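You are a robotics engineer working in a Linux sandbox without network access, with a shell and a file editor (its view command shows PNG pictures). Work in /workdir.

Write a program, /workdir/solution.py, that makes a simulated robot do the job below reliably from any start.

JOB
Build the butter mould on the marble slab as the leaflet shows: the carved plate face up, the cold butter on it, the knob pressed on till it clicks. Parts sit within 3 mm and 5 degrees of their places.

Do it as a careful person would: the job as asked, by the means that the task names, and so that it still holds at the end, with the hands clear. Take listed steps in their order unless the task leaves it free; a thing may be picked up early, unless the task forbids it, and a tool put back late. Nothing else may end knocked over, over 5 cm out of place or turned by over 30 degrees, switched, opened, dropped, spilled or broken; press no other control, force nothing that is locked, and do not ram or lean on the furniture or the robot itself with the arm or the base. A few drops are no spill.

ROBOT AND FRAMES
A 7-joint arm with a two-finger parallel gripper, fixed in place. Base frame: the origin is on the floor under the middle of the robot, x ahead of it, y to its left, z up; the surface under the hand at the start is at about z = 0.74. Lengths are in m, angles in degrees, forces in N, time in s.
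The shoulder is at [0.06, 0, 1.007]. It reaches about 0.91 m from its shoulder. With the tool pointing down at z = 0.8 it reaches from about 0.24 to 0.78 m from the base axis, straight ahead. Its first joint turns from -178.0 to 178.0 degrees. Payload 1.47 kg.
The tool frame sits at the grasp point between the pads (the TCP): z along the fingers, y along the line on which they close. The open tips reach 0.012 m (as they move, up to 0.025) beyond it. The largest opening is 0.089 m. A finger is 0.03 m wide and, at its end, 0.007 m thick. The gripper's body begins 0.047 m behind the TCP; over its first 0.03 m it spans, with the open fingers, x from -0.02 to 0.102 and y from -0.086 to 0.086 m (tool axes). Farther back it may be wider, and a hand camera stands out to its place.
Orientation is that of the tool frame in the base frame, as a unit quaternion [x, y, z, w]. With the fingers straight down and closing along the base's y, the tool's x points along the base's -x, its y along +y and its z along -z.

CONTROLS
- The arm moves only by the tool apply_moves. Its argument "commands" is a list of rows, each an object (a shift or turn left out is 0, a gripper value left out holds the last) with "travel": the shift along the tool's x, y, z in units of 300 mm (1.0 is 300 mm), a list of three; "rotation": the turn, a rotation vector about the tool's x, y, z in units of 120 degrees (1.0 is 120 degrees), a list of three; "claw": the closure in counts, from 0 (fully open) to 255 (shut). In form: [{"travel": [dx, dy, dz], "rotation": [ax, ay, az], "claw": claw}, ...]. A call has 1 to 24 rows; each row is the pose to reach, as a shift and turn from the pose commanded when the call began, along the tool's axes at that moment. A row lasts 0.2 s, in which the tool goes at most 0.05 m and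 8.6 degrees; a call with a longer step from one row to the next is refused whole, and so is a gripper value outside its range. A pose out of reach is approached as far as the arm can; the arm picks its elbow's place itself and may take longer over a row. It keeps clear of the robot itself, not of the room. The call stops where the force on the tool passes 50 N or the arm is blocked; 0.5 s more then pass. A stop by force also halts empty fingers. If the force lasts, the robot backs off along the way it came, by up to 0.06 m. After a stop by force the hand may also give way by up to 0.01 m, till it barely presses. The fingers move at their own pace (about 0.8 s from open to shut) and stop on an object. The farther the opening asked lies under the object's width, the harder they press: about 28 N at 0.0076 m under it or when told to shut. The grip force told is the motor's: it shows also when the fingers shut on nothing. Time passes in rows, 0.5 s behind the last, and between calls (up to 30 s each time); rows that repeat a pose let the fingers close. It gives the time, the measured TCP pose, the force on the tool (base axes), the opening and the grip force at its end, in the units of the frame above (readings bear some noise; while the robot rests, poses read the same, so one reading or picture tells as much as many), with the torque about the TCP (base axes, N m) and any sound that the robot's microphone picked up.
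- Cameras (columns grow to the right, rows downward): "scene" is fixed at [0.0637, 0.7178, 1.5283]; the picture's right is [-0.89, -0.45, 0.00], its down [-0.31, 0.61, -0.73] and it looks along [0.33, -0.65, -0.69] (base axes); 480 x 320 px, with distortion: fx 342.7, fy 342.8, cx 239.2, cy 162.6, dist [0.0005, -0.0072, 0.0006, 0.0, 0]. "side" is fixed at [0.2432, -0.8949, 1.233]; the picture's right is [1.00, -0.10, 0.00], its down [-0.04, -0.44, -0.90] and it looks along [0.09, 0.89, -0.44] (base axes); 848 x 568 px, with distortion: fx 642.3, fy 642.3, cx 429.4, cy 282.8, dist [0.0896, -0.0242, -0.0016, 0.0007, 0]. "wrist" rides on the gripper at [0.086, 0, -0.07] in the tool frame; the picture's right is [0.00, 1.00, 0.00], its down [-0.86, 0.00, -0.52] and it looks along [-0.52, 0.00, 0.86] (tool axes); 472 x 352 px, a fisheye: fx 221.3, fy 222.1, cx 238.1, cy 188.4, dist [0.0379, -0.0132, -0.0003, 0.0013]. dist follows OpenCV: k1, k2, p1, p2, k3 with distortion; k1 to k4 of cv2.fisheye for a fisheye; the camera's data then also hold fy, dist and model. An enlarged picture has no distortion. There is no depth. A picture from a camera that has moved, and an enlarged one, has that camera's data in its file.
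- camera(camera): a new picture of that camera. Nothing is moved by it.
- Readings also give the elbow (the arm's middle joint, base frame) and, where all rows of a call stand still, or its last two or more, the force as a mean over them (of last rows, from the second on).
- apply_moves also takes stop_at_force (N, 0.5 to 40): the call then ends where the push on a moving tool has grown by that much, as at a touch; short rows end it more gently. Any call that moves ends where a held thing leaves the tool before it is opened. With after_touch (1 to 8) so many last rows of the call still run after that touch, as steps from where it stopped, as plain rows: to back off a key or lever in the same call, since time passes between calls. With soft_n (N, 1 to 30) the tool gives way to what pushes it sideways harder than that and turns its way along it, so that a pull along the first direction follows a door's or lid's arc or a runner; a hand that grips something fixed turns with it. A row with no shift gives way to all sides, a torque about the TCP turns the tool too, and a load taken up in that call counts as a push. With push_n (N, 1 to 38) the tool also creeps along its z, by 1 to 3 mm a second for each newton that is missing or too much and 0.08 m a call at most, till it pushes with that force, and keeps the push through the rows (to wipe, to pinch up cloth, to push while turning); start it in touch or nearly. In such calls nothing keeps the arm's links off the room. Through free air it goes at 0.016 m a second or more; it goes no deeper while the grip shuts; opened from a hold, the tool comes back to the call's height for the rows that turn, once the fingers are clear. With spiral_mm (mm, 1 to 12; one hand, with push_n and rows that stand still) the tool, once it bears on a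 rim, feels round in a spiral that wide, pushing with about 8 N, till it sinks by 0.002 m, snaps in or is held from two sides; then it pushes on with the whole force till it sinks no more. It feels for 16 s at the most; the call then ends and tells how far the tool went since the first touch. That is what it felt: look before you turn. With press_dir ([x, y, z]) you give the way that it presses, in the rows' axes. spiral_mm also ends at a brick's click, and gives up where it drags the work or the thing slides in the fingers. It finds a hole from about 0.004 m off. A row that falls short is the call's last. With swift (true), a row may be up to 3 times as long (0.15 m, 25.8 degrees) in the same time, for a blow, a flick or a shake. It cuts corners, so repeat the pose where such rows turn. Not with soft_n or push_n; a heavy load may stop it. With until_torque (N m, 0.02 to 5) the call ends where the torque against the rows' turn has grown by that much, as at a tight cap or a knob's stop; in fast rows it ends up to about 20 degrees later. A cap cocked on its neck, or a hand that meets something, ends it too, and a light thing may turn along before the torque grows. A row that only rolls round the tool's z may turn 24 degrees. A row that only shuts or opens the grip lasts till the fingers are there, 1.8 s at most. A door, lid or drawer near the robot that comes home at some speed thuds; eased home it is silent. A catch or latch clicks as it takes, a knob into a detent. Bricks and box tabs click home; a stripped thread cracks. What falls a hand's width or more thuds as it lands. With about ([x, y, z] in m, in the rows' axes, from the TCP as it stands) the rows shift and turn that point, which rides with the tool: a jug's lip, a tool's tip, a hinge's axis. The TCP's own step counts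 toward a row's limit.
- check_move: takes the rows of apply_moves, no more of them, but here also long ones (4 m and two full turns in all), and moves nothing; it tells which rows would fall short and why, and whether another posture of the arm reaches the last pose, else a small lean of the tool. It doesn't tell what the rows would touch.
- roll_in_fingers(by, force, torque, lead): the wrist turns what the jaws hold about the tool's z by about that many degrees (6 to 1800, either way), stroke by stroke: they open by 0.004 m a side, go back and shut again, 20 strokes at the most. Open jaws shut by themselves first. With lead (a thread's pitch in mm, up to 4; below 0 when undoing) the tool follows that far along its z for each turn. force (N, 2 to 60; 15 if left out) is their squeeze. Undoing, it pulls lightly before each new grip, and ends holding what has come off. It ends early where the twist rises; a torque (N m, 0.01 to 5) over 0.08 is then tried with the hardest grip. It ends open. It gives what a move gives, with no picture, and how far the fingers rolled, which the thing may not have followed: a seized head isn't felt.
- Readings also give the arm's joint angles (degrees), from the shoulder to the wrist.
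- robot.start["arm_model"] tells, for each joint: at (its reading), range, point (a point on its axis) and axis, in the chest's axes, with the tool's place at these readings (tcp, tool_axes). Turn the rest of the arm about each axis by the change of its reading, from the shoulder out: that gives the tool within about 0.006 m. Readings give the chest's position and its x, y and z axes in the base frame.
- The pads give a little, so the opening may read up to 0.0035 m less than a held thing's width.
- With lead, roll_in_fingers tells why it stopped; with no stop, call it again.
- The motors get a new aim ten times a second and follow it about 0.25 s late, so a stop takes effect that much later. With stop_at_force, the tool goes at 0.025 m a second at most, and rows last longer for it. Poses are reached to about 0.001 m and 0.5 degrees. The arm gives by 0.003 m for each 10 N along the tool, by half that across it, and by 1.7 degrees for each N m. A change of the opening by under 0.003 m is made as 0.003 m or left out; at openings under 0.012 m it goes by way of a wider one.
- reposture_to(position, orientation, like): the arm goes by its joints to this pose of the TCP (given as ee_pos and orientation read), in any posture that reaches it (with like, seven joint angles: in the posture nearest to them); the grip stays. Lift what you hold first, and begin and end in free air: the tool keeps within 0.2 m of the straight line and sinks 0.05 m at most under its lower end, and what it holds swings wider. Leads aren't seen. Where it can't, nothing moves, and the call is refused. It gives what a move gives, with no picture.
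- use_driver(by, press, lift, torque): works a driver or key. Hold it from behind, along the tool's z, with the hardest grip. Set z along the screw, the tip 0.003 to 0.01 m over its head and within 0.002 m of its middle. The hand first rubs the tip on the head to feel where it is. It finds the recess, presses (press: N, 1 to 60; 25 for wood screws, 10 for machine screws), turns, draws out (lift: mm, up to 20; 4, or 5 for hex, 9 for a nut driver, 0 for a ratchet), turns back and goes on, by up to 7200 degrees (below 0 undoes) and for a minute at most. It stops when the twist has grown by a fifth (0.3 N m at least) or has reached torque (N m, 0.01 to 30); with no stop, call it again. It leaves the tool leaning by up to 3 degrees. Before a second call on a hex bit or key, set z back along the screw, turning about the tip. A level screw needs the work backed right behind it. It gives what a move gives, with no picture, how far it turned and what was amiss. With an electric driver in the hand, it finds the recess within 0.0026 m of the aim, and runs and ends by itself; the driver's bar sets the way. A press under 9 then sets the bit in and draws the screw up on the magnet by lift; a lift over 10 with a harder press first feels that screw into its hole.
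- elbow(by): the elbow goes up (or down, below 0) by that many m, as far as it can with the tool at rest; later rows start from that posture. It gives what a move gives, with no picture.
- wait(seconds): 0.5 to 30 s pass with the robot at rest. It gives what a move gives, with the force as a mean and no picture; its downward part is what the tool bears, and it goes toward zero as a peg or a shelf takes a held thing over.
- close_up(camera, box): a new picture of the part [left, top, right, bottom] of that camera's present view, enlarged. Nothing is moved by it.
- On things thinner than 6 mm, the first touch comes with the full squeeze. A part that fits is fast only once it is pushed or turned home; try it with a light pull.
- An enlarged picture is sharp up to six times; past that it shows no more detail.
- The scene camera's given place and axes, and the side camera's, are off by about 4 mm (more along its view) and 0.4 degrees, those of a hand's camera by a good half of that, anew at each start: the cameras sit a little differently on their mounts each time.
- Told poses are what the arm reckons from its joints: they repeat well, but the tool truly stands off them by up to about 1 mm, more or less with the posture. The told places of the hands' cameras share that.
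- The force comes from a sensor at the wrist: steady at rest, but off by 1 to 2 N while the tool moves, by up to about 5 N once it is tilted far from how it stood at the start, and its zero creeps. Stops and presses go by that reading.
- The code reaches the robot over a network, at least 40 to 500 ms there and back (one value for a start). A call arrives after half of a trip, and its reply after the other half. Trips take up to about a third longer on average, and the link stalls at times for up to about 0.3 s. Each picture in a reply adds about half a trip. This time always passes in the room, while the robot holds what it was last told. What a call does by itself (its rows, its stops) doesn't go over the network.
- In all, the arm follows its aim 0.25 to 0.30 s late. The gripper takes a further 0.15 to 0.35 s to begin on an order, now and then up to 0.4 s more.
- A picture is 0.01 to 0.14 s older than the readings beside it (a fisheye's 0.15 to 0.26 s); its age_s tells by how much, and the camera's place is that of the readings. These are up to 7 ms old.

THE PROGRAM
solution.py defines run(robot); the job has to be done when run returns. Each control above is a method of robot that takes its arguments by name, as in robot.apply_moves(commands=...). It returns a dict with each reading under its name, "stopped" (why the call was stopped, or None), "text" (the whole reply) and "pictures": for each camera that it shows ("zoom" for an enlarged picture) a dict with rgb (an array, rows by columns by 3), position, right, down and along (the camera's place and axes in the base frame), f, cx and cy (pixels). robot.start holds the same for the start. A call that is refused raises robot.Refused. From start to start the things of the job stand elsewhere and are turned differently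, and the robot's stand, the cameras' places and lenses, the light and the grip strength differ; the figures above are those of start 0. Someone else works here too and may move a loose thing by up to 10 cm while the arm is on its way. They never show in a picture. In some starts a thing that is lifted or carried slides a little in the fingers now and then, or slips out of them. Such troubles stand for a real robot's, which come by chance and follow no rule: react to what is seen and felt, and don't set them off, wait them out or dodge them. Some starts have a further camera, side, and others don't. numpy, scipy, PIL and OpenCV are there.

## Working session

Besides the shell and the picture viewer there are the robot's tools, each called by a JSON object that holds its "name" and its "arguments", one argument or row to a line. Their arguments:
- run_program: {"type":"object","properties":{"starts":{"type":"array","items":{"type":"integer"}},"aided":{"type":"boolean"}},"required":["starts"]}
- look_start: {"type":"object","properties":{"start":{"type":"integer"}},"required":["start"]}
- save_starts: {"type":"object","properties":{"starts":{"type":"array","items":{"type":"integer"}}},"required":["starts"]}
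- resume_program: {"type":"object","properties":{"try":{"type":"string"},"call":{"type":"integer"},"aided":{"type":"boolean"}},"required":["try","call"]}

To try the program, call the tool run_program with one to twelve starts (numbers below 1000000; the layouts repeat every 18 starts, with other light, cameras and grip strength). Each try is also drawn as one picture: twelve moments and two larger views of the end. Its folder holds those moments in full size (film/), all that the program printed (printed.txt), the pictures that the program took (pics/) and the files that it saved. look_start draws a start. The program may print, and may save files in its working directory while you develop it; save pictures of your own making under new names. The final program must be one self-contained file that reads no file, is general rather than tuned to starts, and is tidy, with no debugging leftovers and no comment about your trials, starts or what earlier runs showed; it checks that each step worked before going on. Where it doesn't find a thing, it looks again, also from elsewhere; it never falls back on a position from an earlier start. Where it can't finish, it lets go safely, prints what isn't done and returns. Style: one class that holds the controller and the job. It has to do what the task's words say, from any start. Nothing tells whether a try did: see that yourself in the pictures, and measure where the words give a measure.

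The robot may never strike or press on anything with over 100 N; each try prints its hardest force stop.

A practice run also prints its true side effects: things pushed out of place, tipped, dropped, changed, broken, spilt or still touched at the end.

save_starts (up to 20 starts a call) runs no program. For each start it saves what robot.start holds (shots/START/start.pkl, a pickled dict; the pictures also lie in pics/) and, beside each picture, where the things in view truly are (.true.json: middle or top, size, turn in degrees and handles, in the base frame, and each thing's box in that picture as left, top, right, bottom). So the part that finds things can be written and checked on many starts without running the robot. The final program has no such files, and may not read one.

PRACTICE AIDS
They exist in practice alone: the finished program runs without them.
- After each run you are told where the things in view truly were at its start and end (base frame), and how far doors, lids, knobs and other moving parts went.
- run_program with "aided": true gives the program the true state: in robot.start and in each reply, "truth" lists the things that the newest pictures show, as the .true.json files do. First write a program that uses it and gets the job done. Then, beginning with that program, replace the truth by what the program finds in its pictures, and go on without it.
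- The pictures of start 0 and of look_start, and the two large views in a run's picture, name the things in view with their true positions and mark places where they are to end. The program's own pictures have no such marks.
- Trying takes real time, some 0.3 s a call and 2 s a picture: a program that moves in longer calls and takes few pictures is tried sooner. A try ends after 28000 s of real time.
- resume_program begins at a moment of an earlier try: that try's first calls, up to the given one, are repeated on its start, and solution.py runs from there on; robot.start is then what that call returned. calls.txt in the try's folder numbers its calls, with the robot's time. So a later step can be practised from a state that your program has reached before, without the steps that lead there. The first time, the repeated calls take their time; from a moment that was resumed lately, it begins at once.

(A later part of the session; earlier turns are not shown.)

```bash
cd /workdir && cat src/d_arm.py
```

```text
    # ------------------------------------------------------------------ the arm

    def read(self, reply):
        """Keeps the readings of a reply and tells whether its call ran to the end."""
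        self.reply, self.opening = reply, reply["width"]
        self.tool = self.pose(reply["ee_pos"], Rotation.from_quat(reply["orientation"]).as_rotvec())
        self.clicked |= any(sound in str(reply.get("heard")) for sound in ("snap", "click"))
        if self.held is not None and (reply["finger_force"] < 1.0 or self.opening < self.held.width - 5 * MM):
            self.missing.append(self.thing(self.held.kind, self.tool @ self.held.pose))
            self.held = None
            raise InterruptedError(f"the {self.missing[-1].kind} slipped out of the fingers")
        return reply["stopped"] is None

    def commanded(self):
        """The pose that is commanded now. The joints stick, so the readings scatter about it."""
        step = self.between(self.aim, self.tool)
        if np.linalg.norm(step[:3]) > 2.5 * MM or np.linalg.norm(step[3:]) > 1.2 * DEG:
            return self.tool
        return self.aim @ self.pose(0.4 * step[:3], 0.4 * step[3:])

    def follow(self, poses, **options):
        """Takes the tool through poses that lie a row apart; False if it was stopped."""
        poses = [*poses, poses[-1]]
        for first in range(0, len(poses), 20):
            start, batch = self.commanded(), poses[first:first + 20]
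            steps = [self.between(start, pose) for pose in batch]
            rows = [{"travel": (step[:3] / 0.3).tolist(), "rotation": (step[3:] / (120 * DEG)).tolist()}
                    for step in steps]
            self.aim = batch[-1]
            if not self.read(self.robot.apply_moves(commands=rows, **options)):
                self.log("stopped", self.reply["stopped"][:50], self.reply["ee_pos"], self.reply["contact_force"])  #DBG
                self.aim = self.tool
                return False
        return True

    def glide(self, target, pace=0.015, **options):
        """Moves the tool in a straight line, by pace (m) a row."""
        start = self.commanded()
        step = self.between(start, target)
        count = 1 + int(max(np.linalg.norm(step[:3]) / pace, np.linalg.norm(step[3:]) / (5 * DEG)))
        return self.follow([start @ self.pose(step[:3] * k / count, step[3:] * k / count)
                            for k in range(1, count + 1)], **options)

    def lift(self, height, pace=0.015):
        return self.glide(self.raised(self.commanded(), height), pace)

    def draw_back(self, distance):
        return self.glide(self.commanded() @ self.pose(-distance * UP), 0.008)

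    def grip(self, opening):
        claw = int(round(255 * np.clip(1 - opening / FULL_OPENING, 0, 1)))
        self.read(self.robot.apply_moves(commands=[{"claw": claw}] * 2))

    def polar(self, tool):
        """A tool pose as radius, azimuth, height, heading against the azimuth, and lean."""
        x, y = tool[:2, 3] - self.shoulder[:2]
        azimuth, heading = np.arctan2(y, x), self.yaw(tool) + np.pi
        lean = self.between(self.hand_pose(tool[:3, 3], heading), tool)[3:]
        return np.r_[np.hypot(x, y), azimuth, tool[2, 3], self.wrapped(heading - azimuth), lean]

    def from_polar(self, polar):
        radius, azimuth, height, heading = polar[:4]
        x, y = self.shoulder[:2] + radius * np.array([np.cos(azimuth), np.sin(azimuth)])
        return self.hand_pose((x, y, height), azimuth + heading) @ self.pose(turn=polar[4:])

    def posture(self, tool):
        """The joint angles (degrees) that reach a tool pose with the elbow on top, or None."""
        arm = self.robot.start["arm_model"]
        home = self.pose(arm["tcp"])
        home[:3, :3] = np.transpose(arm["tool_axes"])
        _, azimuth, _, heading = self.polar(tool)[:4] / DEG
        angles, free = np.array([azimuth, 10, 0, 110, 0, 60, -heading]), [0, 1, 3, 4, 5, 6]
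        for _ in range(30):
            chain, axes, points = self.pose(self.chest), [], []
            for axis, point, turn in zip(np.array(arm["axis"]), arm["point"], (angles - arm["at"]) * DEG):
                axes.append(chain[:3, :3] @ axis)
                points.append(self.apply(chain, point))
                chain = chain @ self.pose(point, axis * turn) @ self.pose(np.negative(point))
            reached = chain @ home
            error = self.between(reached, tool).reshape(2, 3) @ reached[:3, :3].T * [[1], [0.2]]
            if np.linalg.norm(error) < 0.5 * MM:
                low, high = np.transpose(arm["range"])
                plain_wrist = angles[5] > 12 and abs(angles[4]) < 80
                return angles if plain_wrist and ((angles > low + 5) & (angles < high - 5)).all() else None
            jacobian = np.hstack([np.cross(axes, reached[:3, 3] - points), 0.2 * np.array(axes)])[free].T
            step = jacobian.T @ np.linalg.solve(jacobian @ jacobian.T + 1e-4 * np.eye(6), error.ravel()) / DEG
            angles[free] += step * min(1, 20 / np.abs(step).max())
        return None

    def reachable(self, tool):
        """Whether the arm reaches a tool pose with something to spare."""
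        polar = self.polar(tool)
        polar[0] += 0.008 if polar[0] > 0.4 else -0.008
        return polar[0] > 0.17 and self.posture(self.from_polar(polar)) is not None

    # ------------------------------------------------------------------ ways through the air

    def obstacles(self, *but):
        return [thing for thing in [self.mould, *self.things]
                if thing is not None and not any(thing is other for other in but)]

    def clearance(self, tool, points, things):
        """The gap between points in the tool frame and things; a wall may rise behind the counter."""
        points = self.apply(tool, points)
        far = points[np.linalg.norm(points[:, :2] - self.shoulder[:2], axis=1) > WALL_DISTANCE]
        return self.gap(points, things) if self.on_counter(far).all() else 0.0

    @staticmethod
    def cells(points):
        return np.clip(np.asarray(points)[..., :2] / CELL + CELLS / 2, 0, CELLS - 1).astype(np.int32)

    def relief(self, things):
        """A map of how high things stand over the counter, by row y and column x."""
        heights = np.ones((CELLS, CELLS), np.float32)
        cv2.circle(heights, self.cells(self.shoulder).tolist(), int(WALL_DISTANCE / CELL), 0, -1)
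        cv2.fillConvexPoly(heights, self.cells(self.counter), 0)
        boxes = [box for thing in things for box in self.corners(thing)]
        for box in sorted(boxes, key=lambda box: box[:, 2].max()):
            cv2.fillConvexPoly(heights, cv2.convexHull(self.cells(box)), box[:, 2].max() - TABLE_Z)
        return heights

    @staticmethod
    def lengths(way, lever=0.1):
        """The distance along polar poses; a turn counts as the way of a point on a lever."""
        step = np.diff(way, axis=0)
        shift = np.linalg.norm([step[:, 0], way[1:, 0] * step[:, 1], step[:, 2]], axis=0)
        turn = np.abs(step[:, 1] + step[:, 3]) + np.linalg.norm(step[:, 4:], axis=1)
        return np.r_[0, np.cumsum(np.maximum(shift, lever * turn) + 1e-9)]

    def ways(self, *stops):
        """Costs and polar poses of bent ways by some polar poses, each as low as things allow."""
        start, goal = stops[0], stops[-1]
        heights = cv2.dilate(self.relief(self.obstacles()), cv2.getStructuringElement(cv2.MORPH_ELLIPSE, (7, 7)))
        fingers, body = self.hand_points(self.opening)
        points = np.vstack([fingers[::3], body[::2]])
        room = np.full(len(points), HAND_ROOM)
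        if self.held is None:
            heights = np.maximum(heights, TALLEST)
        else:
            load = self.apply(self.held.pose, self.skin(self.models[self.held.kind].bulk, 15 * MM))
            points, room = np.vstack([points, load]), np.r_[room, np.full(len(load), PART_ROOM)]
        marks = self.lengths(np.array(stops))
        span = marks[-1]
        share = np.linspace(0, 1, 12 + int(span / 0.012))[:, None]
        line = np.hstack([np.interp(share * span, marks, column) for column in np.transpose(stops)])
        bow, wave = np.sin(np.pi * share), np.sin(2 * np.pi * share)
        upright = self.hand_pose((0, 0, 0), 0)
        leaning = np.array([self.apply(upright @ self.pose(turn=polar[4:]), points) for polar in line])
        flat, needed = leaning[..., 0] + 1j * leaning[..., 1], TABLE_Z + room - leaning[..., 2]
        for number, bend in enumerate(self.trials[:40 if self.held is None else 160]):
            way, size = line.copy(), min(0.4 * span + 0.02, 0.2) * (0.4, 1.0)[number % 2]
            way[:, :2] += (bend[:2] * bow + 0.4 * bend[2:4] * wave) * (size, 2 * size)
            way[:, 3:4] += bend[4] * bow * (goal[3] - start[3]) / 3
            places = complex(*self.shoulder[:2]) + way[:, :1] * np.exp(1j * way[:, 1:2])
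            cells = self.cells((places + flat * np.exp(1j * (way[:, 1:2] + way[:, 3:4])))[..., None].view(float))
            least = np.maximum((heights[cells[..., 1], cells[..., 0]] + needed).max(1), min(start[2], goal[2]))
            least[[0, -1]] = np.maximum(least[[0, -1]], (start[2], goal[2]))
            way[:, 2] = 0
            marks = self.lengths(way)
            way[:, 2] = (least - 1.5 * np.maximum(np.abs(marks - marks[:, None]) - 0.015, 0)).max(1)
            toll = 1 + ((way[:, 2] + leaning[..., 2].min(1) - TABLE_Z) / 0.03) ** 2
            if self.held is not None:
                toll += 8 * ~self.on_counter(places.view(float), 0.07)
            if way[:, 0].min() > 0.17:
                yield np.diff(marks) @ toll[1:], way

    def route(self, target):
        """Tool poses, a row apart, that lead over and round all things to a target, or None.

        Where the arm can't follow a direct way, the hand is drawn in and set upright in between.
        """
        start, goal = self.polar(self.commanded()), self.polar(target)
        pace = 0.04 if self.held is None else 0.02
        upright = [np.r_[np.clip(polar[0], 0.3, 0.6), polar[1:4], 0, 0, 0] for polar in (start, goal)]
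        for _, way in itertools.chain.from_iterable(sorted(self.ways(start, *stops, goal), key=lambda way: way[0])[:40]
                                                    for stops in ([], upright)):
            if all(self.posture(self.from_polar(polar)) is not None for polar in [*way[::4], way[-1]]):
                poses = []
                for leg in (np.array([start, way[0]]), way, np.array([way[-1], goal])):
                    marks = self.lengths(leg, pace / (7 * DEG))
                    poses += [self.from_polar([np.interp(mark, marks, column) for column in leg.T])
                              for mark in np.linspace(0, marks[-1], 2 + int(marks[-1] / pace))[1:]]
                return poses
        return None

    def travel(self, target):
        """Takes the tool to a pose by a free way; False if there is none or it was stopped."""
        self.target, poses = target, self.route(target)
        if poses is None:
            self.log("no route", target[:3, 3])  #DBG
            return False
        if not self.follow(poses):
            return False
        if abs(self.reply["joint angles"][2]) > 40:
            self.read(self.robot.elbow(by=0.2))
            self.log("elbow", self.reply["joint angles"], self.reply["stopped"])  #DBG
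        return np.linalg.norm(self.tool[:3, 3] - target[:3, 3]) < 0.015

    def take_posture(self, target):
        """Rises well over all things and goes by the joints to a high pose, elbow on top."""
        polar = self.polar(self.tool)
        polar[[0, 2]] = min(polar[0], 0.55), max(polar[2], SURVEY_Z - 0.07)
        self.glide(self.from_polar(polar), 0.04)
        self.read(self.robot.reposture_to(
            position=target[:3, 3].tolist(), like=self.posture(target).tolist(),
            orientation=Rotation.from_matrix(target[:3, :3]).as_quat().tolist()))

    # ------------------------------------------------------------------ looking

    def hand_view(self, picture):
        """A view of the hand camera, whose place is reckoned from the tool's so that the two agree."""
        return self.make_view({**picture, "position": self.apply(self.tool, self.mount[:3, 3])})

    def look(self):
        return self.hand_view(self.robot.camera(camera="wrist")["pictures"]["wrist"])

    def look_at(self, *things):
        """An enlarged view of things, or the whole view where they fill it."""
        points = np.vstack([self.apply(thing.pose, self.models[thing.kind].points) for thing in things])
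        camera = self.tool @ self.mount @ self.mount_fix
        pixels = self.pixels(self.lens, self.apply(np.linalg.inv(camera), points))
        size = self.lens["rgb"].shape[1::-1]
        low, high = np.clip(pixels.min(0) - 14, 0, size), np.clip(pixels.max(0) + 14, 0, size)
        if (high - low).max() > 0.65 * size[0] or (high - low).min() < 24:
            return self.look()
        box = [int(value) for value in (*low, *high)]
        return self.hand_view(self.robot.close_up(camera="wrist", box=box)["pictures"]["zoom"])

    def viewpoint(self, point, distance, heading):
        """The tool pose, fingers down, from which the camera looks at a point."""
        tool = self.hand_pose((0, 0, 0), heading)
        tool[:3, 3] = point - self.apply(tool @ self.mount, (0, 0, distance))
        return tool

    def sweep(self, skew):
        """Views of the counter from two arcs high above it."""
        grid = self.grid(self.shoulder - 0.6, self.shoulder + 0.6, 0.02, 0.0).reshape(-1, 3)
        near = grid[self.on_counter(grid) & (np.linalg.norm((grid - self.shoulder)[:, :2], axis=1) < 0.6)]
        x, y, _ = near.mean(0) - self.shoulder
        spots = [(0.57, angle) for angle in range(-57, 58, 19)] + [(0.32, angle) for angle in range(56, -57, -28)]
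        views = []
        for radius, angle in spots:
            camera = self.from_polar([radius, np.arctan2(y, x) + (angle + skew) * DEG, SURVEY_Z,
                                      (90 - 3 * skew) * DEG, 0, 12 * DEG, 0])
            tool = camera @ self.pose(-self.mount[:3, 3])
            if not views:
                self.take_posture(tool)
            elif not self.travel(tool):
                continue
            views.append(self.look())
        return views

    def circle(self, point, headings, distance, subject=None):
        """Views of a point from several sides, enlarged on a subject if one is given."""
        azimuth, views = self.polar(self.pose(point))[1], []
        hand = np.vstack(self.hand_points(self.opening))
        for heading in headings if self.polar(self.tool)[3] > 0 else headings[::-1]:
            for farther, inward in sorted(itertools.product((0, 0.05, 0.1), (0, 0.04, 0.08, 0.12, 0.17, -0.05)),
                                          key=lambda change: np.abs(change).sum()):
                polar = self.polar(self.viewpoint(point, distance + farther, azimuth + heading * DEG))
                tool = self.from_polar(polar - (inward, 0, 0, 0, 0, 0, 0))
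                if self.reachable(tool) and self.clearance(tool, hand, self.obstacles()) > 0.03 and self.travel(tool):
                    views.append(self.look() if subject is None else self.look_at(subject))
                    break
        return views

    def calibrate(self, views):
        """Finds how the camera truly sits on its mount, from views all round the slab."""
        close = self.circle(self.apply(self.mould.pose, (0, 0, SIZE["slab"][2] * MM)), ALL_ROUND, 0.27, self.mould)
        for some, reach in ((views, 5 * MM), (views + close, 4 * MM), (views + close, 2 * MM), (views + close, 2 * MM)):
            level = self.pose((*self.mould.pose[:2, 3], TABLE_Z), (0, 0, self.yaw(self.mould.pose)))
            self.mould.pose = self.fit("mould", level, some, (10, 10, 0.3, 0.1, 0.1, 3), self.things,
                                       reach, fit_mount=True).pose
        self.log("calibrated", len(close), self.mmdeg(self.mount_fix), self.mmdeg(self.mould.pose))  #DBG

    def survey(self):
        """Finds the slab and all loose things; looks again from elsewhere while parts are missing."""
        self.counter = self.find_counter([self.make_view(picture) for picture in self.robot.start["pictures"].values()])
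        views = []
        for skew in (0, 9, -9):
            views += self.sweep(skew)
            self.counter = self.find_counter(views)
            corners = self.counter.min(0), self.counter.max(0)
            if self.mould is None:
                large = self.detect({"slab": 1, "leaflet": 1}, views, *corners)
                slabs = [thing for thing in large if thing.kind == "slab"]
                if not slabs:
                    continue
                self.things = [thing for thing in large if thing.kind == "leaflet"]
                self.build_mould()
                self.mould = self.thing("mould", slabs[0].pose)
                self.calibrate(views)
            leaflets = [thing for thing in self.things if thing.kind == "leaflet"]
            self.things = leaflets + self.detect(LOOSE, views, *corners, [self.mould, *leaflets])
            self.log("survey", *[f"{t.kind}:{t.rating:.2f}@{t.pose[0, 3]:.3f},{t.pose[1, 3]:.3f}" for t in self.things])  #DBG
            self.missing = [self.thing(kind, self.mould.pose) for kind in LOOSE if kind in ORDER
                            for _ in range(LOOSE[kind] - sum(thing.kind == kind for thing in self.things))]
            if not self.missing and all(thing.rating > SURE_RATING for thing in self.things if thing.kind in ORDER):
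                return
        if self.mould is None:
            raise RuntimeError("the slab was not found")
```

```bash
cd /workdir && cat src/e_plan.py src/f_find.py
```

```text
    # ------------------------------------------------------------------ planning

    def seat_between(self, x):
        """The seat across both sides, at their grooves or holes that lie near x (mm) on the slab."""
        a, b = (self.apply(side.seat, (x * MM * np.sign(side.seat[0, 0]), 0, 0))
                for side in self.built if side.kind == "side")
        dx, dy, _ = (a - b) * np.sign(a[1] - b[1])
        return self.pose((*(a + b)[:2] / 2, SIZE["slab"][2] * MM), (0, 0, np.arctan2(dy, dx)))

    def seats(self, kind):
        """The places of the parts of a kind in the slab's frame, by the parts as they sit."""
        floor = self.pose((0, 0, SIZE["slab"][2] * MM))
        if kind == "plate":
            return [floor]
        if kind == "butter":
            return [self.raised(floor, SIZE["plate"][2] * MM)]
        if kind == "side":
            return [floor @ self.pose(turn=(0, 0, turn)) @ self.pose((0, PIN_Y * MM, 0)) for turn in (0, np.pi)]
        if kind == "end":
            return [self.seat_between(x) for x in (-GROOVE_X, GROOVE_X)]
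        if kind == "staple":
            return [self.raised(self.seat_between(x), (SIZE["side"][2] - STAPLE_LEG) * MM) for x in (-HOLE_X, HOLE_X)]
        if kind == "block":
            sides, ends = ([part.seat for part in self.built if part.kind == k] for k in ("side", "end"))
            return [self.pose((np.mean(ends, axis=0)[0, 3], np.mean(sides, axis=0)[1, 3],
                               floor[2, 3] + (SIZE["plate"][2] + SIZE["butter"][2]) * MM),
                              (0, 0, np.mean([np.arctan(side[1, 0] / side[0, 0]) for side in sides])))]
        return [self.pose(self.apply(part.seat, (0, 0, SIZE["block"][2] * MM)))
                for part in self.built if part.kind == "block"]

    @staticmethod
    def turns(kind):
        """The turns about its upright axis that leave a part looking the same."""
        return np.arange(0, 360, {"side": 360, "knob": 30}.get(kind, 180)) * DEG

    def slots(self, kind):
        """The free seats of a kind, each with every turn in which a part may sit there."""
        taken = [part.slot.number for part in self.built if part.kind == kind]
        return [SimpleNamespace(kind=kind, number=number, turn=turn)
                for number in range(LOOSE[kind]) if number not in taken for turn in self.turns(kind)]

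    def goal(self, slot):
        """The pose in the base frame of a part that sits in a slot."""
        return self.mould.pose @ self.seats(slot.kind)[slot.number] @ self.pose(turn=(0, 0, slot.turn))

    def misfit(self, pose, slot):
        """How far (mm) a part's lower corners lie beside their places, and how high over them."""
        size = self.models[slot.kind].size * (slot.kind != "knob")
        corners = np.array([(-1, -1, 0), (-1, 1, 0), (1, -1, 0), (1, 1, 0)]) * size / 2
        error = (self.apply(np.linalg.inv(self.goal(slot)) @ pose, corners) - corners) / MM
        return np.abs(error[:, :2]).max(), error[:, 2].mean()

    def grasps(self, kind):
        """Costs and tool poses in the frame of an upright part that suit its seat, the cheapest first."""
        depth = self.tip_depth((SIZE[kind][1] - 2) * MM)
        grasps = []
        for heading, tilt, share in itertools.product(
                self.turns("knob" if kind == "knob" else "plate"), (0, 8, -8, 16, -16, 25, -25),
                (0, 0.5, -0.5, 1, -1) if OFF_MIDDLE[kind] else (0,)):
            tips = np.array([share * OFF_MIDDLE[kind], 0, TIPS[kind] + 15 * np.sin(abs(tilt) * DEG)]) * MM
            grasps.append((abs(tilt) / 8 + 1.5 * abs(share),
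                           self.hand_pose(tips, heading, tilt * DEG) @ self.pose((0, 0, -depth))))
        return sorted(grasps, key=lambda grasp: grasp[0])

    def awkwardness(self, tool, opening, things):
        """The cost of having the open hand at a pose and lifting it from there; inf if it can't be."""
        fingers, body = (min(self.clearance(tool, points, things), self.apply(tool, points)[:, 2].min() - TABLE_Z + spare) / MM
                         for points, spare in zip(self.hand_points(opening), (0, -5 * MM)))
        lifted = self.raised(tool, max(TABLE_Z + TALLEST + 0.045 - tool[2, 3], 0.05))
        if fingers < 0.9 or body < 3.0 or not (self.reachable(lifted) and self.reachable(tool)):
            return np.inf
        heading = abs(self.polar(tool)[3]) / DEG
        failed = sum(np.linalg.norm((tool - other)[:2, 3]) < 0.03 and np.abs(tool - other)[:3, :3].max() < 0.1
                     for other in self.failures)
        return max(0, 5 - fingers) + max(0, 15 - body) / 3 + max(0, heading - 120) / 40 + failed ** 2

    def depth(self, kind, grasp):
        """How far the fingers have to draw back from a grasp to be clear of the part."""
        points = self.apply(np.linalg.inv(grasp), self.skin(self.models[kind].bulk, 5 * MM))
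        return self.tip_depth(0.0) - points[np.abs(points[:, 0]) < 0.02, 2].min(initial=0.02)

    def hold(self, part, grasp, width, squeeze):
        """A grasp with the opening that best suits the things round a part, and its cost."""
        cost, opening = min((self.awkwardness(part.pose @ grasp, width + 2 * margin * MM, self.obstacles(part))
                             + (9 - margin) / 5, width + 2 * margin * MM) for margin in (9, 6, 4))
        before = grasp @ self.pose(-(self.depth(part.kind, grasp) + 8 * MM) * UP)
        hand = np.vstack(self.hand_points(opening))
        if cost < np.inf and not (self.reachable(part.pose @ before) and all(
                self.clearance(self.raised(part.pose @ before, height), hand, self.obstacles()) > 2 * MM
                for height in (0, 0.02, 0.05))):
            cost = np.inf
        return SimpleNamespace(part=part, grasp=grasp, before=before, width=width, opening=opening, cost=cost,
                               squeeze=(BUTTER_GRIP if part.kind == "butter" else squeeze) * MM)

    def plan(self, part):
        """The cheapest hold in which an upright part can be taken and seated, with its slot, or None."""
        kind, best = part.kind, None
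        width, others = SIZE[kind][1] * MM, self.obstacles(part, self.mould)
        fingers = self.hand_points(width + 6 * MM)[0]
        for cost, grasp in self.grasps(kind) if self.lean(part.pose) < 20 * DEG else ():
            if best is not None and cost >= best.cost:
                break
            hold = self.hold(part, grasp, width, LIGHT_GRIP)
            for slot in self.slots(kind) if hold.cost < np.inf else ():
                tool = self.raised(self.goal(slot) @ grasp, RELEASE[kind] * MM)
                swing = abs(self.polar(tool)[3] - self.polar(part.pose @ grasp)[3])
                total = cost + hold.cost + 0.1 * swing + self.awkwardness(tool, width + 8 * MM, others)
                if (total < (np.inf if best is None else best.cost)
                        and self.clearance(tool, fingers, [self.mould]) > 0.5 * MM
                        and self.reachable(self.raised(tool, ENTRY[kind] * MM + 0.035))):
                    best = SimpleNamespace(hold=hold, slot=slot, cost=total)
        return best

    @staticmethod
    def steps(kind, face):
        """How many quarter turns in the fingers it takes to set a part upright from a face."""
        if face[0] == 0:
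            return int(face[1] != 0)
        return 1 if abs(face[0]) == 90 and SIZE[kind][0] * MM < WIDEST else 2

    def finger_frames(self, part):
        """The tool's axes in a part's frame for grasps from above, with the part's width in them."""
        for axis, sign, angle in itertools.product(range(3), (1, -1), np.arange(0, 360, 15) * DEG):
            across, first, second = np.roll(np.eye(3), -axis, axis=0)
            along = np.cos(angle) * first + np.sin(angle) * second
            frame, faces = np.eye(4), self.models[part.kind].bulk[0] @ across
            frame[:3] = np.transpose([np.cross(sign * across, along), sign * across, along, faces.mean() * across])
            if (np.ptp(faces) < WIDEST and abs(part.pose[2, axis]) < 0.7
                    and np.pi - self.lean(part.pose @ frame) < MOST_SLANT and self.reachable(part.pose @ frame)):
                yield frame, np.ptp(faces)

    def moves(self, part):
        """The grasps of a part that lies anyhow, each with a face to lay it on, the cheapest first."""
        kind, core, moves = part.kind, self.models[part.kind].core, []
        pad = np.array(list(itertools.product(np.arange(-13.5, 15, 3), [0], np.arange(-25.5, 0, 3)))) * MM
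        depths = np.arange(-8, 17, 1.5 if np.ptp(core, axis=0).min() < 15 * MM and kind != "end" else 3)
        for frame, width in self.finger_frames(part):
            across, hand = np.abs(frame[:3, 1]), np.vstack(self.hand_points(width))
            spots = np.array(list(itertools.product(*[
                np.mean(ends) + np.linspace(-1, 1, 1 + 2 * int(np.ptp(ends) / 0.024)) * (np.ptp(ends) / 2 - 5 * MM)
                * (np.ptp(ends) >= 0.024) for ends in (core * (1 - across)).T])))
            tips = np.vstack([spots + frame[:3, 3] + beyond * MM * frame[:3, 2] for beyond in depths])
            points = tips[:, None] + pad @ frame[:3, :3].T
            covered = ((points > core[0]) & (points < core[1]) | (across > 0)).all(-1)
            area = 9.0 * covered.sum(1)
            bearing = (points * covered[..., None]).sum(1) / np.maximum(covered.sum(1), 1)[:, None]
            lever = np.linalg.norm((bearing - core.mean(0)) * (1 - across), axis=1) / MM
            costs = lever / (3 if kind == "butter" else 8) + np.maximum(0, 400 - area) / 60
            places = tips - self.tip_depth(width) * frame[:3, 2]

            def lowest(pose):
                return self.apply(pose, places)[:, 2] + (hand @ (pose @ frame)[2, :3]).min() - TABLE_Z

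            for face in FACES:
                laid = self.laid(kind, face, np.zeros(3), 0)
                slants = np.pi - np.array([self.lean(part.pose @ frame), self.lean(laid @ frame)])
                if slants[1] < MOST_SLANT:
                    free = (area > 40) & (lowest(part.pose) > 1.2 * MM) & (lowest(laid) > 2 * MM)
                    extra = 30 * self.steps(kind, face) + ((slants / (30 * DEG)) ** 2).sum()
                    moves += [SimpleNamespace(cost=cost + extra, width=width, face=face,
                                              grasp=self.pose(place - frame[:3, 3]) @ frame)
                              for cost, place in zip(costs[free], places[free])]
        alone = [self.thing(kind, np.eye(4))]
        for move in sorted(moves, key=lambda move: move.cost):
            fingers, body = self.hand_points(move.width + 8 * MM)
            if (self.gap(self.apply(move.grasp, body), alone) > 6 * MM
                    and self.gap(self.apply(move.grasp, fingers), alone) > 2 * MM):
                yield move

    def handy(self, part, face):
        """Whether a part that lies on a face can be taken for its seat, or for a turn towards upright."""
        steps = self.steps(part.kind, face)
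        if steps == 0:
            grasps = [(grasp, SIZE[part.kind][1] * MM) for _, grasp in self.grasps(part.kind)[:4]]
        else:
            grasps = [(move.grasp, move.width) for move in itertools.islice(self.moves(part), 12)
                      if self.steps(part.kind, move.face) < steps]
        return any(self.hold(part, grasp, width, LIGHT_GRIP).cost < 6 for grasp, width in grasps)

    def free_place(self, part, move):
        """The best pose on the free counter in which a move may end, or None."""
        kind, others = part.kind, self.obstacles(part)
        spots = self.grid(self.shoulder - 0.7, self.shoulder + 0.7, 0.035, 0.0).reshape(-1, 3)
        spots = spots[self.on_counter(spots, 0.11)]
        room = cv2.distanceTransform((self.relief(others) == 0).astype(np.uint8), cv2.DIST_L2, 5) * CELL
        room = room[tuple(self.cells(spots).T[::-1])] - self.models[kind].size[0] / 2
        radius = np.linalg.norm((spots - self.shoulder)[:, :2], axis=1)
        costs = (np.linalg.norm(spots - self.middle(part), axis=1) / 0.08 + np.maximum(0, 0.08 - room) / 0.012
                 + ((radius - 0.45) / 0.09) ** 2)
        heading, options = self.polar(part.pose @ move.grasp)[3], []
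        skin = self.skin(self.models[kind].bulk, 0.01)
        for index, yaw in itertools.product(costs.argsort()[:6], np.arange(0, 360, 30) * DEG):
            pose = self.laid(kind, move.face, spots[index], yaw)
            tool, gap = pose @ move.grasp, self.clearance(pose, skin, others)
            if gap > 0.012:
                options.append((costs[index] + max(0, 0.05 - gap) / 0.01 + abs(self.polar(tool)[3] - heading)
                                + self.awkwardness(tool, move.width + 8 * MM, others), pose))
        lay, found = part.pose, None
        for cost, part.pose in sorted(options, key=lambda option: option[0])[:12]:
            if cost < np.inf and self.handy(part, move.face):
                found = part.pose
                break
        part.pose = lay
        return found

    def plan_move(self, part):
        """A hold and a place that bring a part to the free counter, as near to upright as can be, or None."""
        best, tried = None, {face: [] for face in FACES}
        for move in self.moves(part):
            if best is not None and move.cost >= best.cost:
                break
            if len(tried[move.face]) == 4:
                continue
            hold = self.hold(part, move.grasp, move.width, TURNING_GRIP)
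            frame = move.grasp[:3, :3].round(2).tolist()
            if move.cost + hold.cost < (np.inf if best is None else best.cost) and frame not in tried[move.face]:
                tried[move.face].append(frame)
                place = self.free_place(part, move)
                if place is not None:
                    best = SimpleNamespace(hold=hold, place=place, cost=move.cost + hold.cost)
        return best

    # ------------------------------------------------------------------ finding lost things

    def members(self):
        return [self.thing(part.kind, self.mould.pose @ part.seat) for part in self.built]

    def traces(self, views, low, high, cell):
        """What the views show of unknown things in the room over a patch of the counter.

        For each cell, by layer, row and column: how well the views agree on a warm colour that no
        known thing accounts for, and a 3 x 3 matrix that rates the direction of an edge through it.
        """
        layers = np.arange(0, SEARCH_HEIGHT, cell)
        size = self.grid(low, high, cell, 0.0).shape[1::-1]
        traces = np.zeros((len(layers), size[1], size[0], 10), np.float32)
        ground = self.grid(low - 0.2, high + 0.2, cell / 2, 0.0)
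        coarse, slab = ground[1::3, 1::3], self.thing("slab", self.mould.pose)
        known = [thing for thing in self.things + self.members() if thing.kind != "tile"]

        def spread_out(mask):
            return cv2.resize(mask.reshape(coarse.shape[:2]).astype(np.float32), ground.shape[1::-1])

        for view in views:
            eye, points = self.camera_pose(view)[:3, 3], coarse.reshape(-1, 3)
            pixels, inside = self.project(view, ground)
            inside = inside * spread_out(self.in_sight(view, points, ()))
            behind = [self.hidden(points, eye, thing.pose, self.models[thing.kind].bulk, 2.5 * MM)
                      for thing in [slab, *known]]
            warmth = cv2.remap(view.colours, pixels, None, cv2.INTER_LINEAR)[..., :2].sum(-1)
            claim = np.interp(warmth, (0.1, 0.24, 0.38), (-2.5, 0, 1)) * inside
            claim *= spread_out(self.on_counter(points, 0.01) & ~np.any(behind[1:], axis=0))
            low_claim = np.maximum(claim, -2.5 * spread_out(~behind[0]))

            features = cv2.remap(view.features, pixels, None, cv2.INTER_LINEAR)
            level = np.stack([cv2.Sobel(features, -1, *order) / 4 for order in ((1, 0), (0, 1))], axis=-1)
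            rising = np.einsum("rcki,rci->rck", level, (ground - eye)[..., :2] / (eye[2] - TABLE_Z))
            normals = np.concatenate([level, rising[..., None]], axis=-1).astype(np.float32)
            strength = (normals ** 2).sum((-1, -2))[..., None, None]
            edges = (strength * np.eye(3) - 3 * normals.swapaxes(-1, -2) @ normals) / (strength + 0.15 ** 2)
            edges = cv2.GaussianBlur(edges.reshape(*inside.shape, 9) * inside[..., None], (0, 0), 1.3)

            images = [np.dstack([first, edges]).astype(np.float32) for first in (low_claim, claim)]
            for layer, height in zip(traces, layers):
                scale = (eye[2] - TABLE_Z) / (eye[2] - TABLE_Z - height)
                corner = (eye[:2] + (low[:2] - eye[:2]) * scale - ground[0, 0, :2]) / (cell / 2)
                layer += cv2.warpAffine(images[int(height > SIZE["slab"][2] * MM)], np.c_[2 * scale * np.eye(2), corner],
                                        size, flags=cv2.INTER_LINEAR | cv2.WARP_INVERSE_MAP) / len(views)

        places = np.stack([self.grid(low, high, cell, height) for height in layers])
        for thing in self.obstacles():
            local = self.apply(np.linalg.inv(thing.pose), places)
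            for first, last in self.models[thing.kind].boxes:
                traces[((local > first) & (local < last)).all(-1), 0] = -2
        return traces

    def likely_poses(self, lost, views, spot):
        """Poses in any attitude round a spot in which a lost part suits the traces, the best first."""
        model, cell, low = self.models[lost.kind], 3 * MM, np.r_[spot[:2] - SEARCH_REACH, TABLE_Z]
        traces = self.traces(views, low, spot + SEARCH_REACH, cell)
        traces = np.pad(traces, ((1, 1), (1, 1), (1, 1), (0, 0)))
        traces[0, ..., 0] = -2
        middle = model.size * UP / 2
        body = self.skin(model.boxes + [[2 * MM], [-2 * MM]], 4 * MM)
        body = self.random.choice(body, 70) - middle
        edges = self.random.choice(np.flatnonzero(model.radii < 4 * MM), 90)

        def sample(channels, points, places, turns):
            cells = np.rint((places[:, None] + points @ turns.swapaxes(1, 2) - low) / cell).astype(int) + 1
            cells = np.clip(cells[..., ::-1], 0, np.subtract(traces.shape[:3], 1))
            return traces[cells[..., 0], cells[..., 1], cells[..., 2], channels]

        def score(places, turns):
            tangents = model.tangents[edges] @ turns.swapaxes(1, 2)
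            matrices = sample(slice(1, None), model.points[edges] - middle, places, turns).reshape(len(places), -1, 3, 3)
            lines = np.maximum(np.einsum("npi,npij,npj->np", tangents, matrices, tangents), 0)
            return sample(0, body, places, turns).mean(1) + 3 * lines.mean(1)

        cells = np.argwhere(traces[..., 0] > -0.1)
        places = low + (cells[:, ::-1] - 1) * cell
        nearness = np.exp(-0.5 * (np.linalg.norm(places - self.middle(lost), axis=1) / 0.05) ** 2)
        chances = np.maximum(traces[(*cells.T, 0)], 0) ** 3 + 0.005 * nearness + 1e-6
        count, kept = 30000, 400
        places = self.random.choice(places, count, p=chances / chances.sum())
        turns = (Rotation.from_rotvec(self.random.normal(size=(count, 3)) * self.random.choice((0, 0.3, 2), (count, 1)))
                 * Rotation.from_rotvec(self.random.uniform(-np.pi, np.pi, (count, 1)) * UP)
                 * Rotation.from_rotvec(self.random.choice(FACES, count) * DEG)).as_matrix()
        scores = np.concatenate([score(places[k:k + 3000], turns[k:k + 3000]) for k in range(0, count, 3000)])
        best = scores.argsort()[-kept:]
        places, turns, scores = places[best], turns[best], scores[best]
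        levers = np.array([np.delete(model.size, axis).max() / 2 for axis in range(3)])
        for step in np.geomspace(0.012, 0.002, 300):
            change = self.random.normal(size=(2, kept, 3)) * step * (self.random.random((2, kept, 3)) < 0.4)
            new_places = places + (turns @ change[0, ..., None])[..., 0]
            new_turns = turns @ Rotation.from_rotvec(change[1] / levers).as_matrix()
            new_scores = score(new_places, new_turns)
            better = new_scores > scores - step
            places[better], turns[better], scores[better] = new_places[better], new_turns[better], new_scores[better]

        poses, shapes = [], []
        for index in scores.argsort()[::-1]:
            shape = np.r_[places[index], (np.abs(turns[index]) * model.size / 2).ravel()]
            if len(poses) < 8 and all(np.abs(shape - other).max() > 6 * MM for other in shapes):
                poses.append(self.pose(places[index], Rotation.from_matrix(turns[index]).as_rotvec()) @ self.pose(-middle))
                shapes.append(shape)
        return poses

    def strays(self, views):
        """The spots on the counter where the views show most of things that are not known."""
        cell, low, high = 8 * MM, self.counter.min(0), self.counter.max(0)
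        warm = np.maximum(self.traces(views, low, high, cell)[:8, ..., 0], 0).sum(0)
        grid, warm, spots = self.grid(low, high, cell, 0.02), cv2.GaussianBlur(warm, (0, 0), 1.5), []
        warm *= self.on_counter(grid) & (np.linalg.norm((grid - self.shoulder)[..., :2], axis=-1) < FARTHEST)
        while len(spots) < 3 and warm.max() > 0.05:
            spots.append(grid.reshape(-1, 3)[warm.argmax()])
            warm[np.linalg.norm(grid - spots[-1], axis=-1) < 0.1] = 0
        return spots

    def fit_anyhow(self, thing, views):
        """The best fit above the counter near a thing's pose, or near one that takes up much the same room."""
        def fit(guess, reach):
            fitted = self.fit(kind, guess, views, (8, 8, 8, 10, 10, 0.1 if kind == "knob" else 10), others, reach)
            if self.apply(fitted.pose, self.models[kind].points)[:, 2].min() < TABLE_Z - 6 * MM:
                fitted.support, fitted.merit = 0.0, -np.inf
            return fitted

        kind, others = thing.kind, [other for other in self.obstacles() if other.kind != "tile"]
        turns = {"side": [180 * UP], "staple": np.outer((90, 180, 270), ALONG), "block": [180 * ALONG]}.get(kind, [])
        guesses = [thing.pose] + [self.turned(thing, turn * DEG) for turn in turns]
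        if kind == "knob":
            attitudes = [(0, 0), (0, 180)] + [(yaw, 75) for yaw in range(0, 360, 30)]
            level = [self.pose(self.middle(thing), yaw * DEG * UP) @ self.pose(turn=(0, lean * DEG, 0)) for yaw, lean in attitudes]
            guesses += [pose @ self.pose(-self.models[kind].size * UP / 2) for pose in level]
        return fit(max((fit(guess, 7 * MM) for guess in guesses), key=lambda fitted: fitted.merit).pose, 3 * MM)

    def attitude(self, thing, lost, views):
        """Of the poses that look alike, the one that a lost part has most likely come to."""
        kind = thing.kind
        if kind == "knob":
            towards = thing.pose[2, :2] if abs(thing.pose[2, 2]) < 0.95 else np.cross(UP, thing.pose[:3, 3]) @ thing.pose[:3, :2]
            return thing.pose @ self.pose(turn=np.arctan2(towards[1], towards[0]) * UP)
        poses = [thing.pose] + [self.turned(thing, np.pi * np.eye(3)[axis]) for axis in SYMMETRY.get(kind, ())]
        thing.pose = max(poses, key=lambda pose: 3 * pose[2, 2] + pose[:3, :3].ravel() @ lost.pose[:3, :3].ravel())
        if kind == "plate" and self.lean(thing.pose) < 45 * DEG:
            colours = self.face_colours(thing, views, self.obstacles())
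            if len(colours) and not self.carved(colours):
                return self.turned(thing, np.pi * ALONG)
        return thing.pose

    @staticmethod
    def sureness(fit):
        return fit.support * fit.samples / (fit.samples + 30)

    def locate(self, lost, views, spot):
        """Seeks a lost thing in views of a spot, makes sure of it from close by, and tells if it was found."""
        kind, known = lost.kind, self.obstacles()
        guesses = [lost.pose, *self.candidates(kind, views, spot - SEARCH_REACH, spot + SEARCH_REACH, 2, known),
                   *self.likely_poses(lost, views, spot)]
        fits = [self.fit_anyhow(self.thing(kind, guess), views) for guess in guesses]
        self.log("locate", kind, *[f"{fit.support:.2f}/{fit.merit:.0f}" for fit in fits])  #DBG
        fits = [fit for fit in fits if fit.support > 0.4 and not any(self.overlap(fit, other) for other in known)]
        for _ in range(2):
            if not fits:
                break
            fits.sort(key=self.sureness, reverse=True)
            near = [np.linalg.norm(self.middle(fit) - self.middle(fits[0])) < 0.03 for fit in fits]
            close = self.circle(self.middle(fits[0]), ALL_ROUND, 0.24, fits[0]) or views
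            rivals = itertools.islice(itertools.compress(fits, near), 4)
            found = max((self.fit_anyhow(fit, close) for fit in rivals), key=self.sureness)
            self.log("located", kind, found.support, found.samples, self.middle(found) / MM, found.pose[2, :3])  #DBG
            if found.support > 0.58:
                self.things.append(self.thing(kind, self.attitude(found, lost, close)))
                return True
            fits = [fit for fit, tried in zip(fits, near) if not tried and fit.support > 0.6]
        return False

    def search(self, lost, views, spot):
        """Finds a lost thing: near a spot, else wherever the counter shows something unknown."""
        def spots():
            yield self.middle(lost)
            yield from self.strays(views)
            yield from self.strays(self.sweep(0))

        if self.locate(lost, views, spot):
            return
        if lost.kind not in ORDER:
            self.things.append(lost)
        elif not any(self.locate(lost, self.circle(other, BETWEEN, 0.3) or views, other) for other in spots()):
            raise RuntimeError(f"the {lost.kind} was not found")

    def review_things(self, views, kinds):
        """Counts the loose things of some kinds as missing that the views ought to show and do not."""
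        for thing in [thing for thing in self.things if thing.kind in kinds]:
            others = [other for other in self.obstacles(thing) if other.kind != "tile"]
            fitted = self.fit(thing.kind, thing.pose, views, np.minimum(self.spread(thing), 2), others, 4 * MM)
            distance = min((np.linalg.norm(view.told[:3, 3] - thing.pose[:3, 3]) for view in views), default=1)
            self.log("  review", thing.kind, fitted.samples, fitted.support, distance)  #DBG
            if distance < 0.5 and fitted.samples > 0.25 * len(self.models[thing.kind].points) and fitted.support < 0.4:
                self.things = self.obstacles(thing, self.mould)
                self.missing.append(thing)

    def review_mould(self, views):
        """Finds the mould again, and counts its parts as loose from the first one that is out of place."""
        spread = (5, 5, 0.3, 0.1, 0.1, 3)
        fitted = self.best_fit("mould", [self.mould.pose], views, spread, self.things)
        if fitted.support < 0.4:
            place = self.mould.pose[:3, 3]
            slabs = self.candidates("slab", views, place - 0.3, place + 0.3, 2, [])
            guesses = [slab @ self.pose(turn=np.pi * UP * (slab[:3, 0] @ self.mould.pose[:3, 0] < 0)) for slab in slabs]
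            fitted = self.best_fit("mould", [self.mould.pose, *guesses], views, spread, self.things, 12 * MM)
        if fitted.support < 0.25:
            raise RuntimeError("the slab is not to be seen")
        self.mould.pose = fitted.pose
        for index, member in enumerate(self.built):
            kept = self.fit_member(member, views, self.things, (0.3, 0.3, 0.3, 0.1, 0.1, 0.1), MM)
            fitted = self.fit_member(member, views, self.things, (2, 2, 1, 1, 1, 2), 4 * MM)
            off, height = self.misfit(fitted.pose, member.slot)
            self.log("  member", member.kind, fitted.samples, kept.support, fitted.support, off, height)  #DBG
            shifted = fitted.support > kept.support + 0.15 and (off > LEEWAY[member.kind] + 0.4 or abs(height) > 2.5)
            if fitted.samples > 60 and (shifted or max(kept.support, fitted.support) < 0.4):
                first, *later = self.members()[index:]
                self.missing.append(first)
                self.things += later
                del self.built[index:]
                self.build_mould()
                return
```

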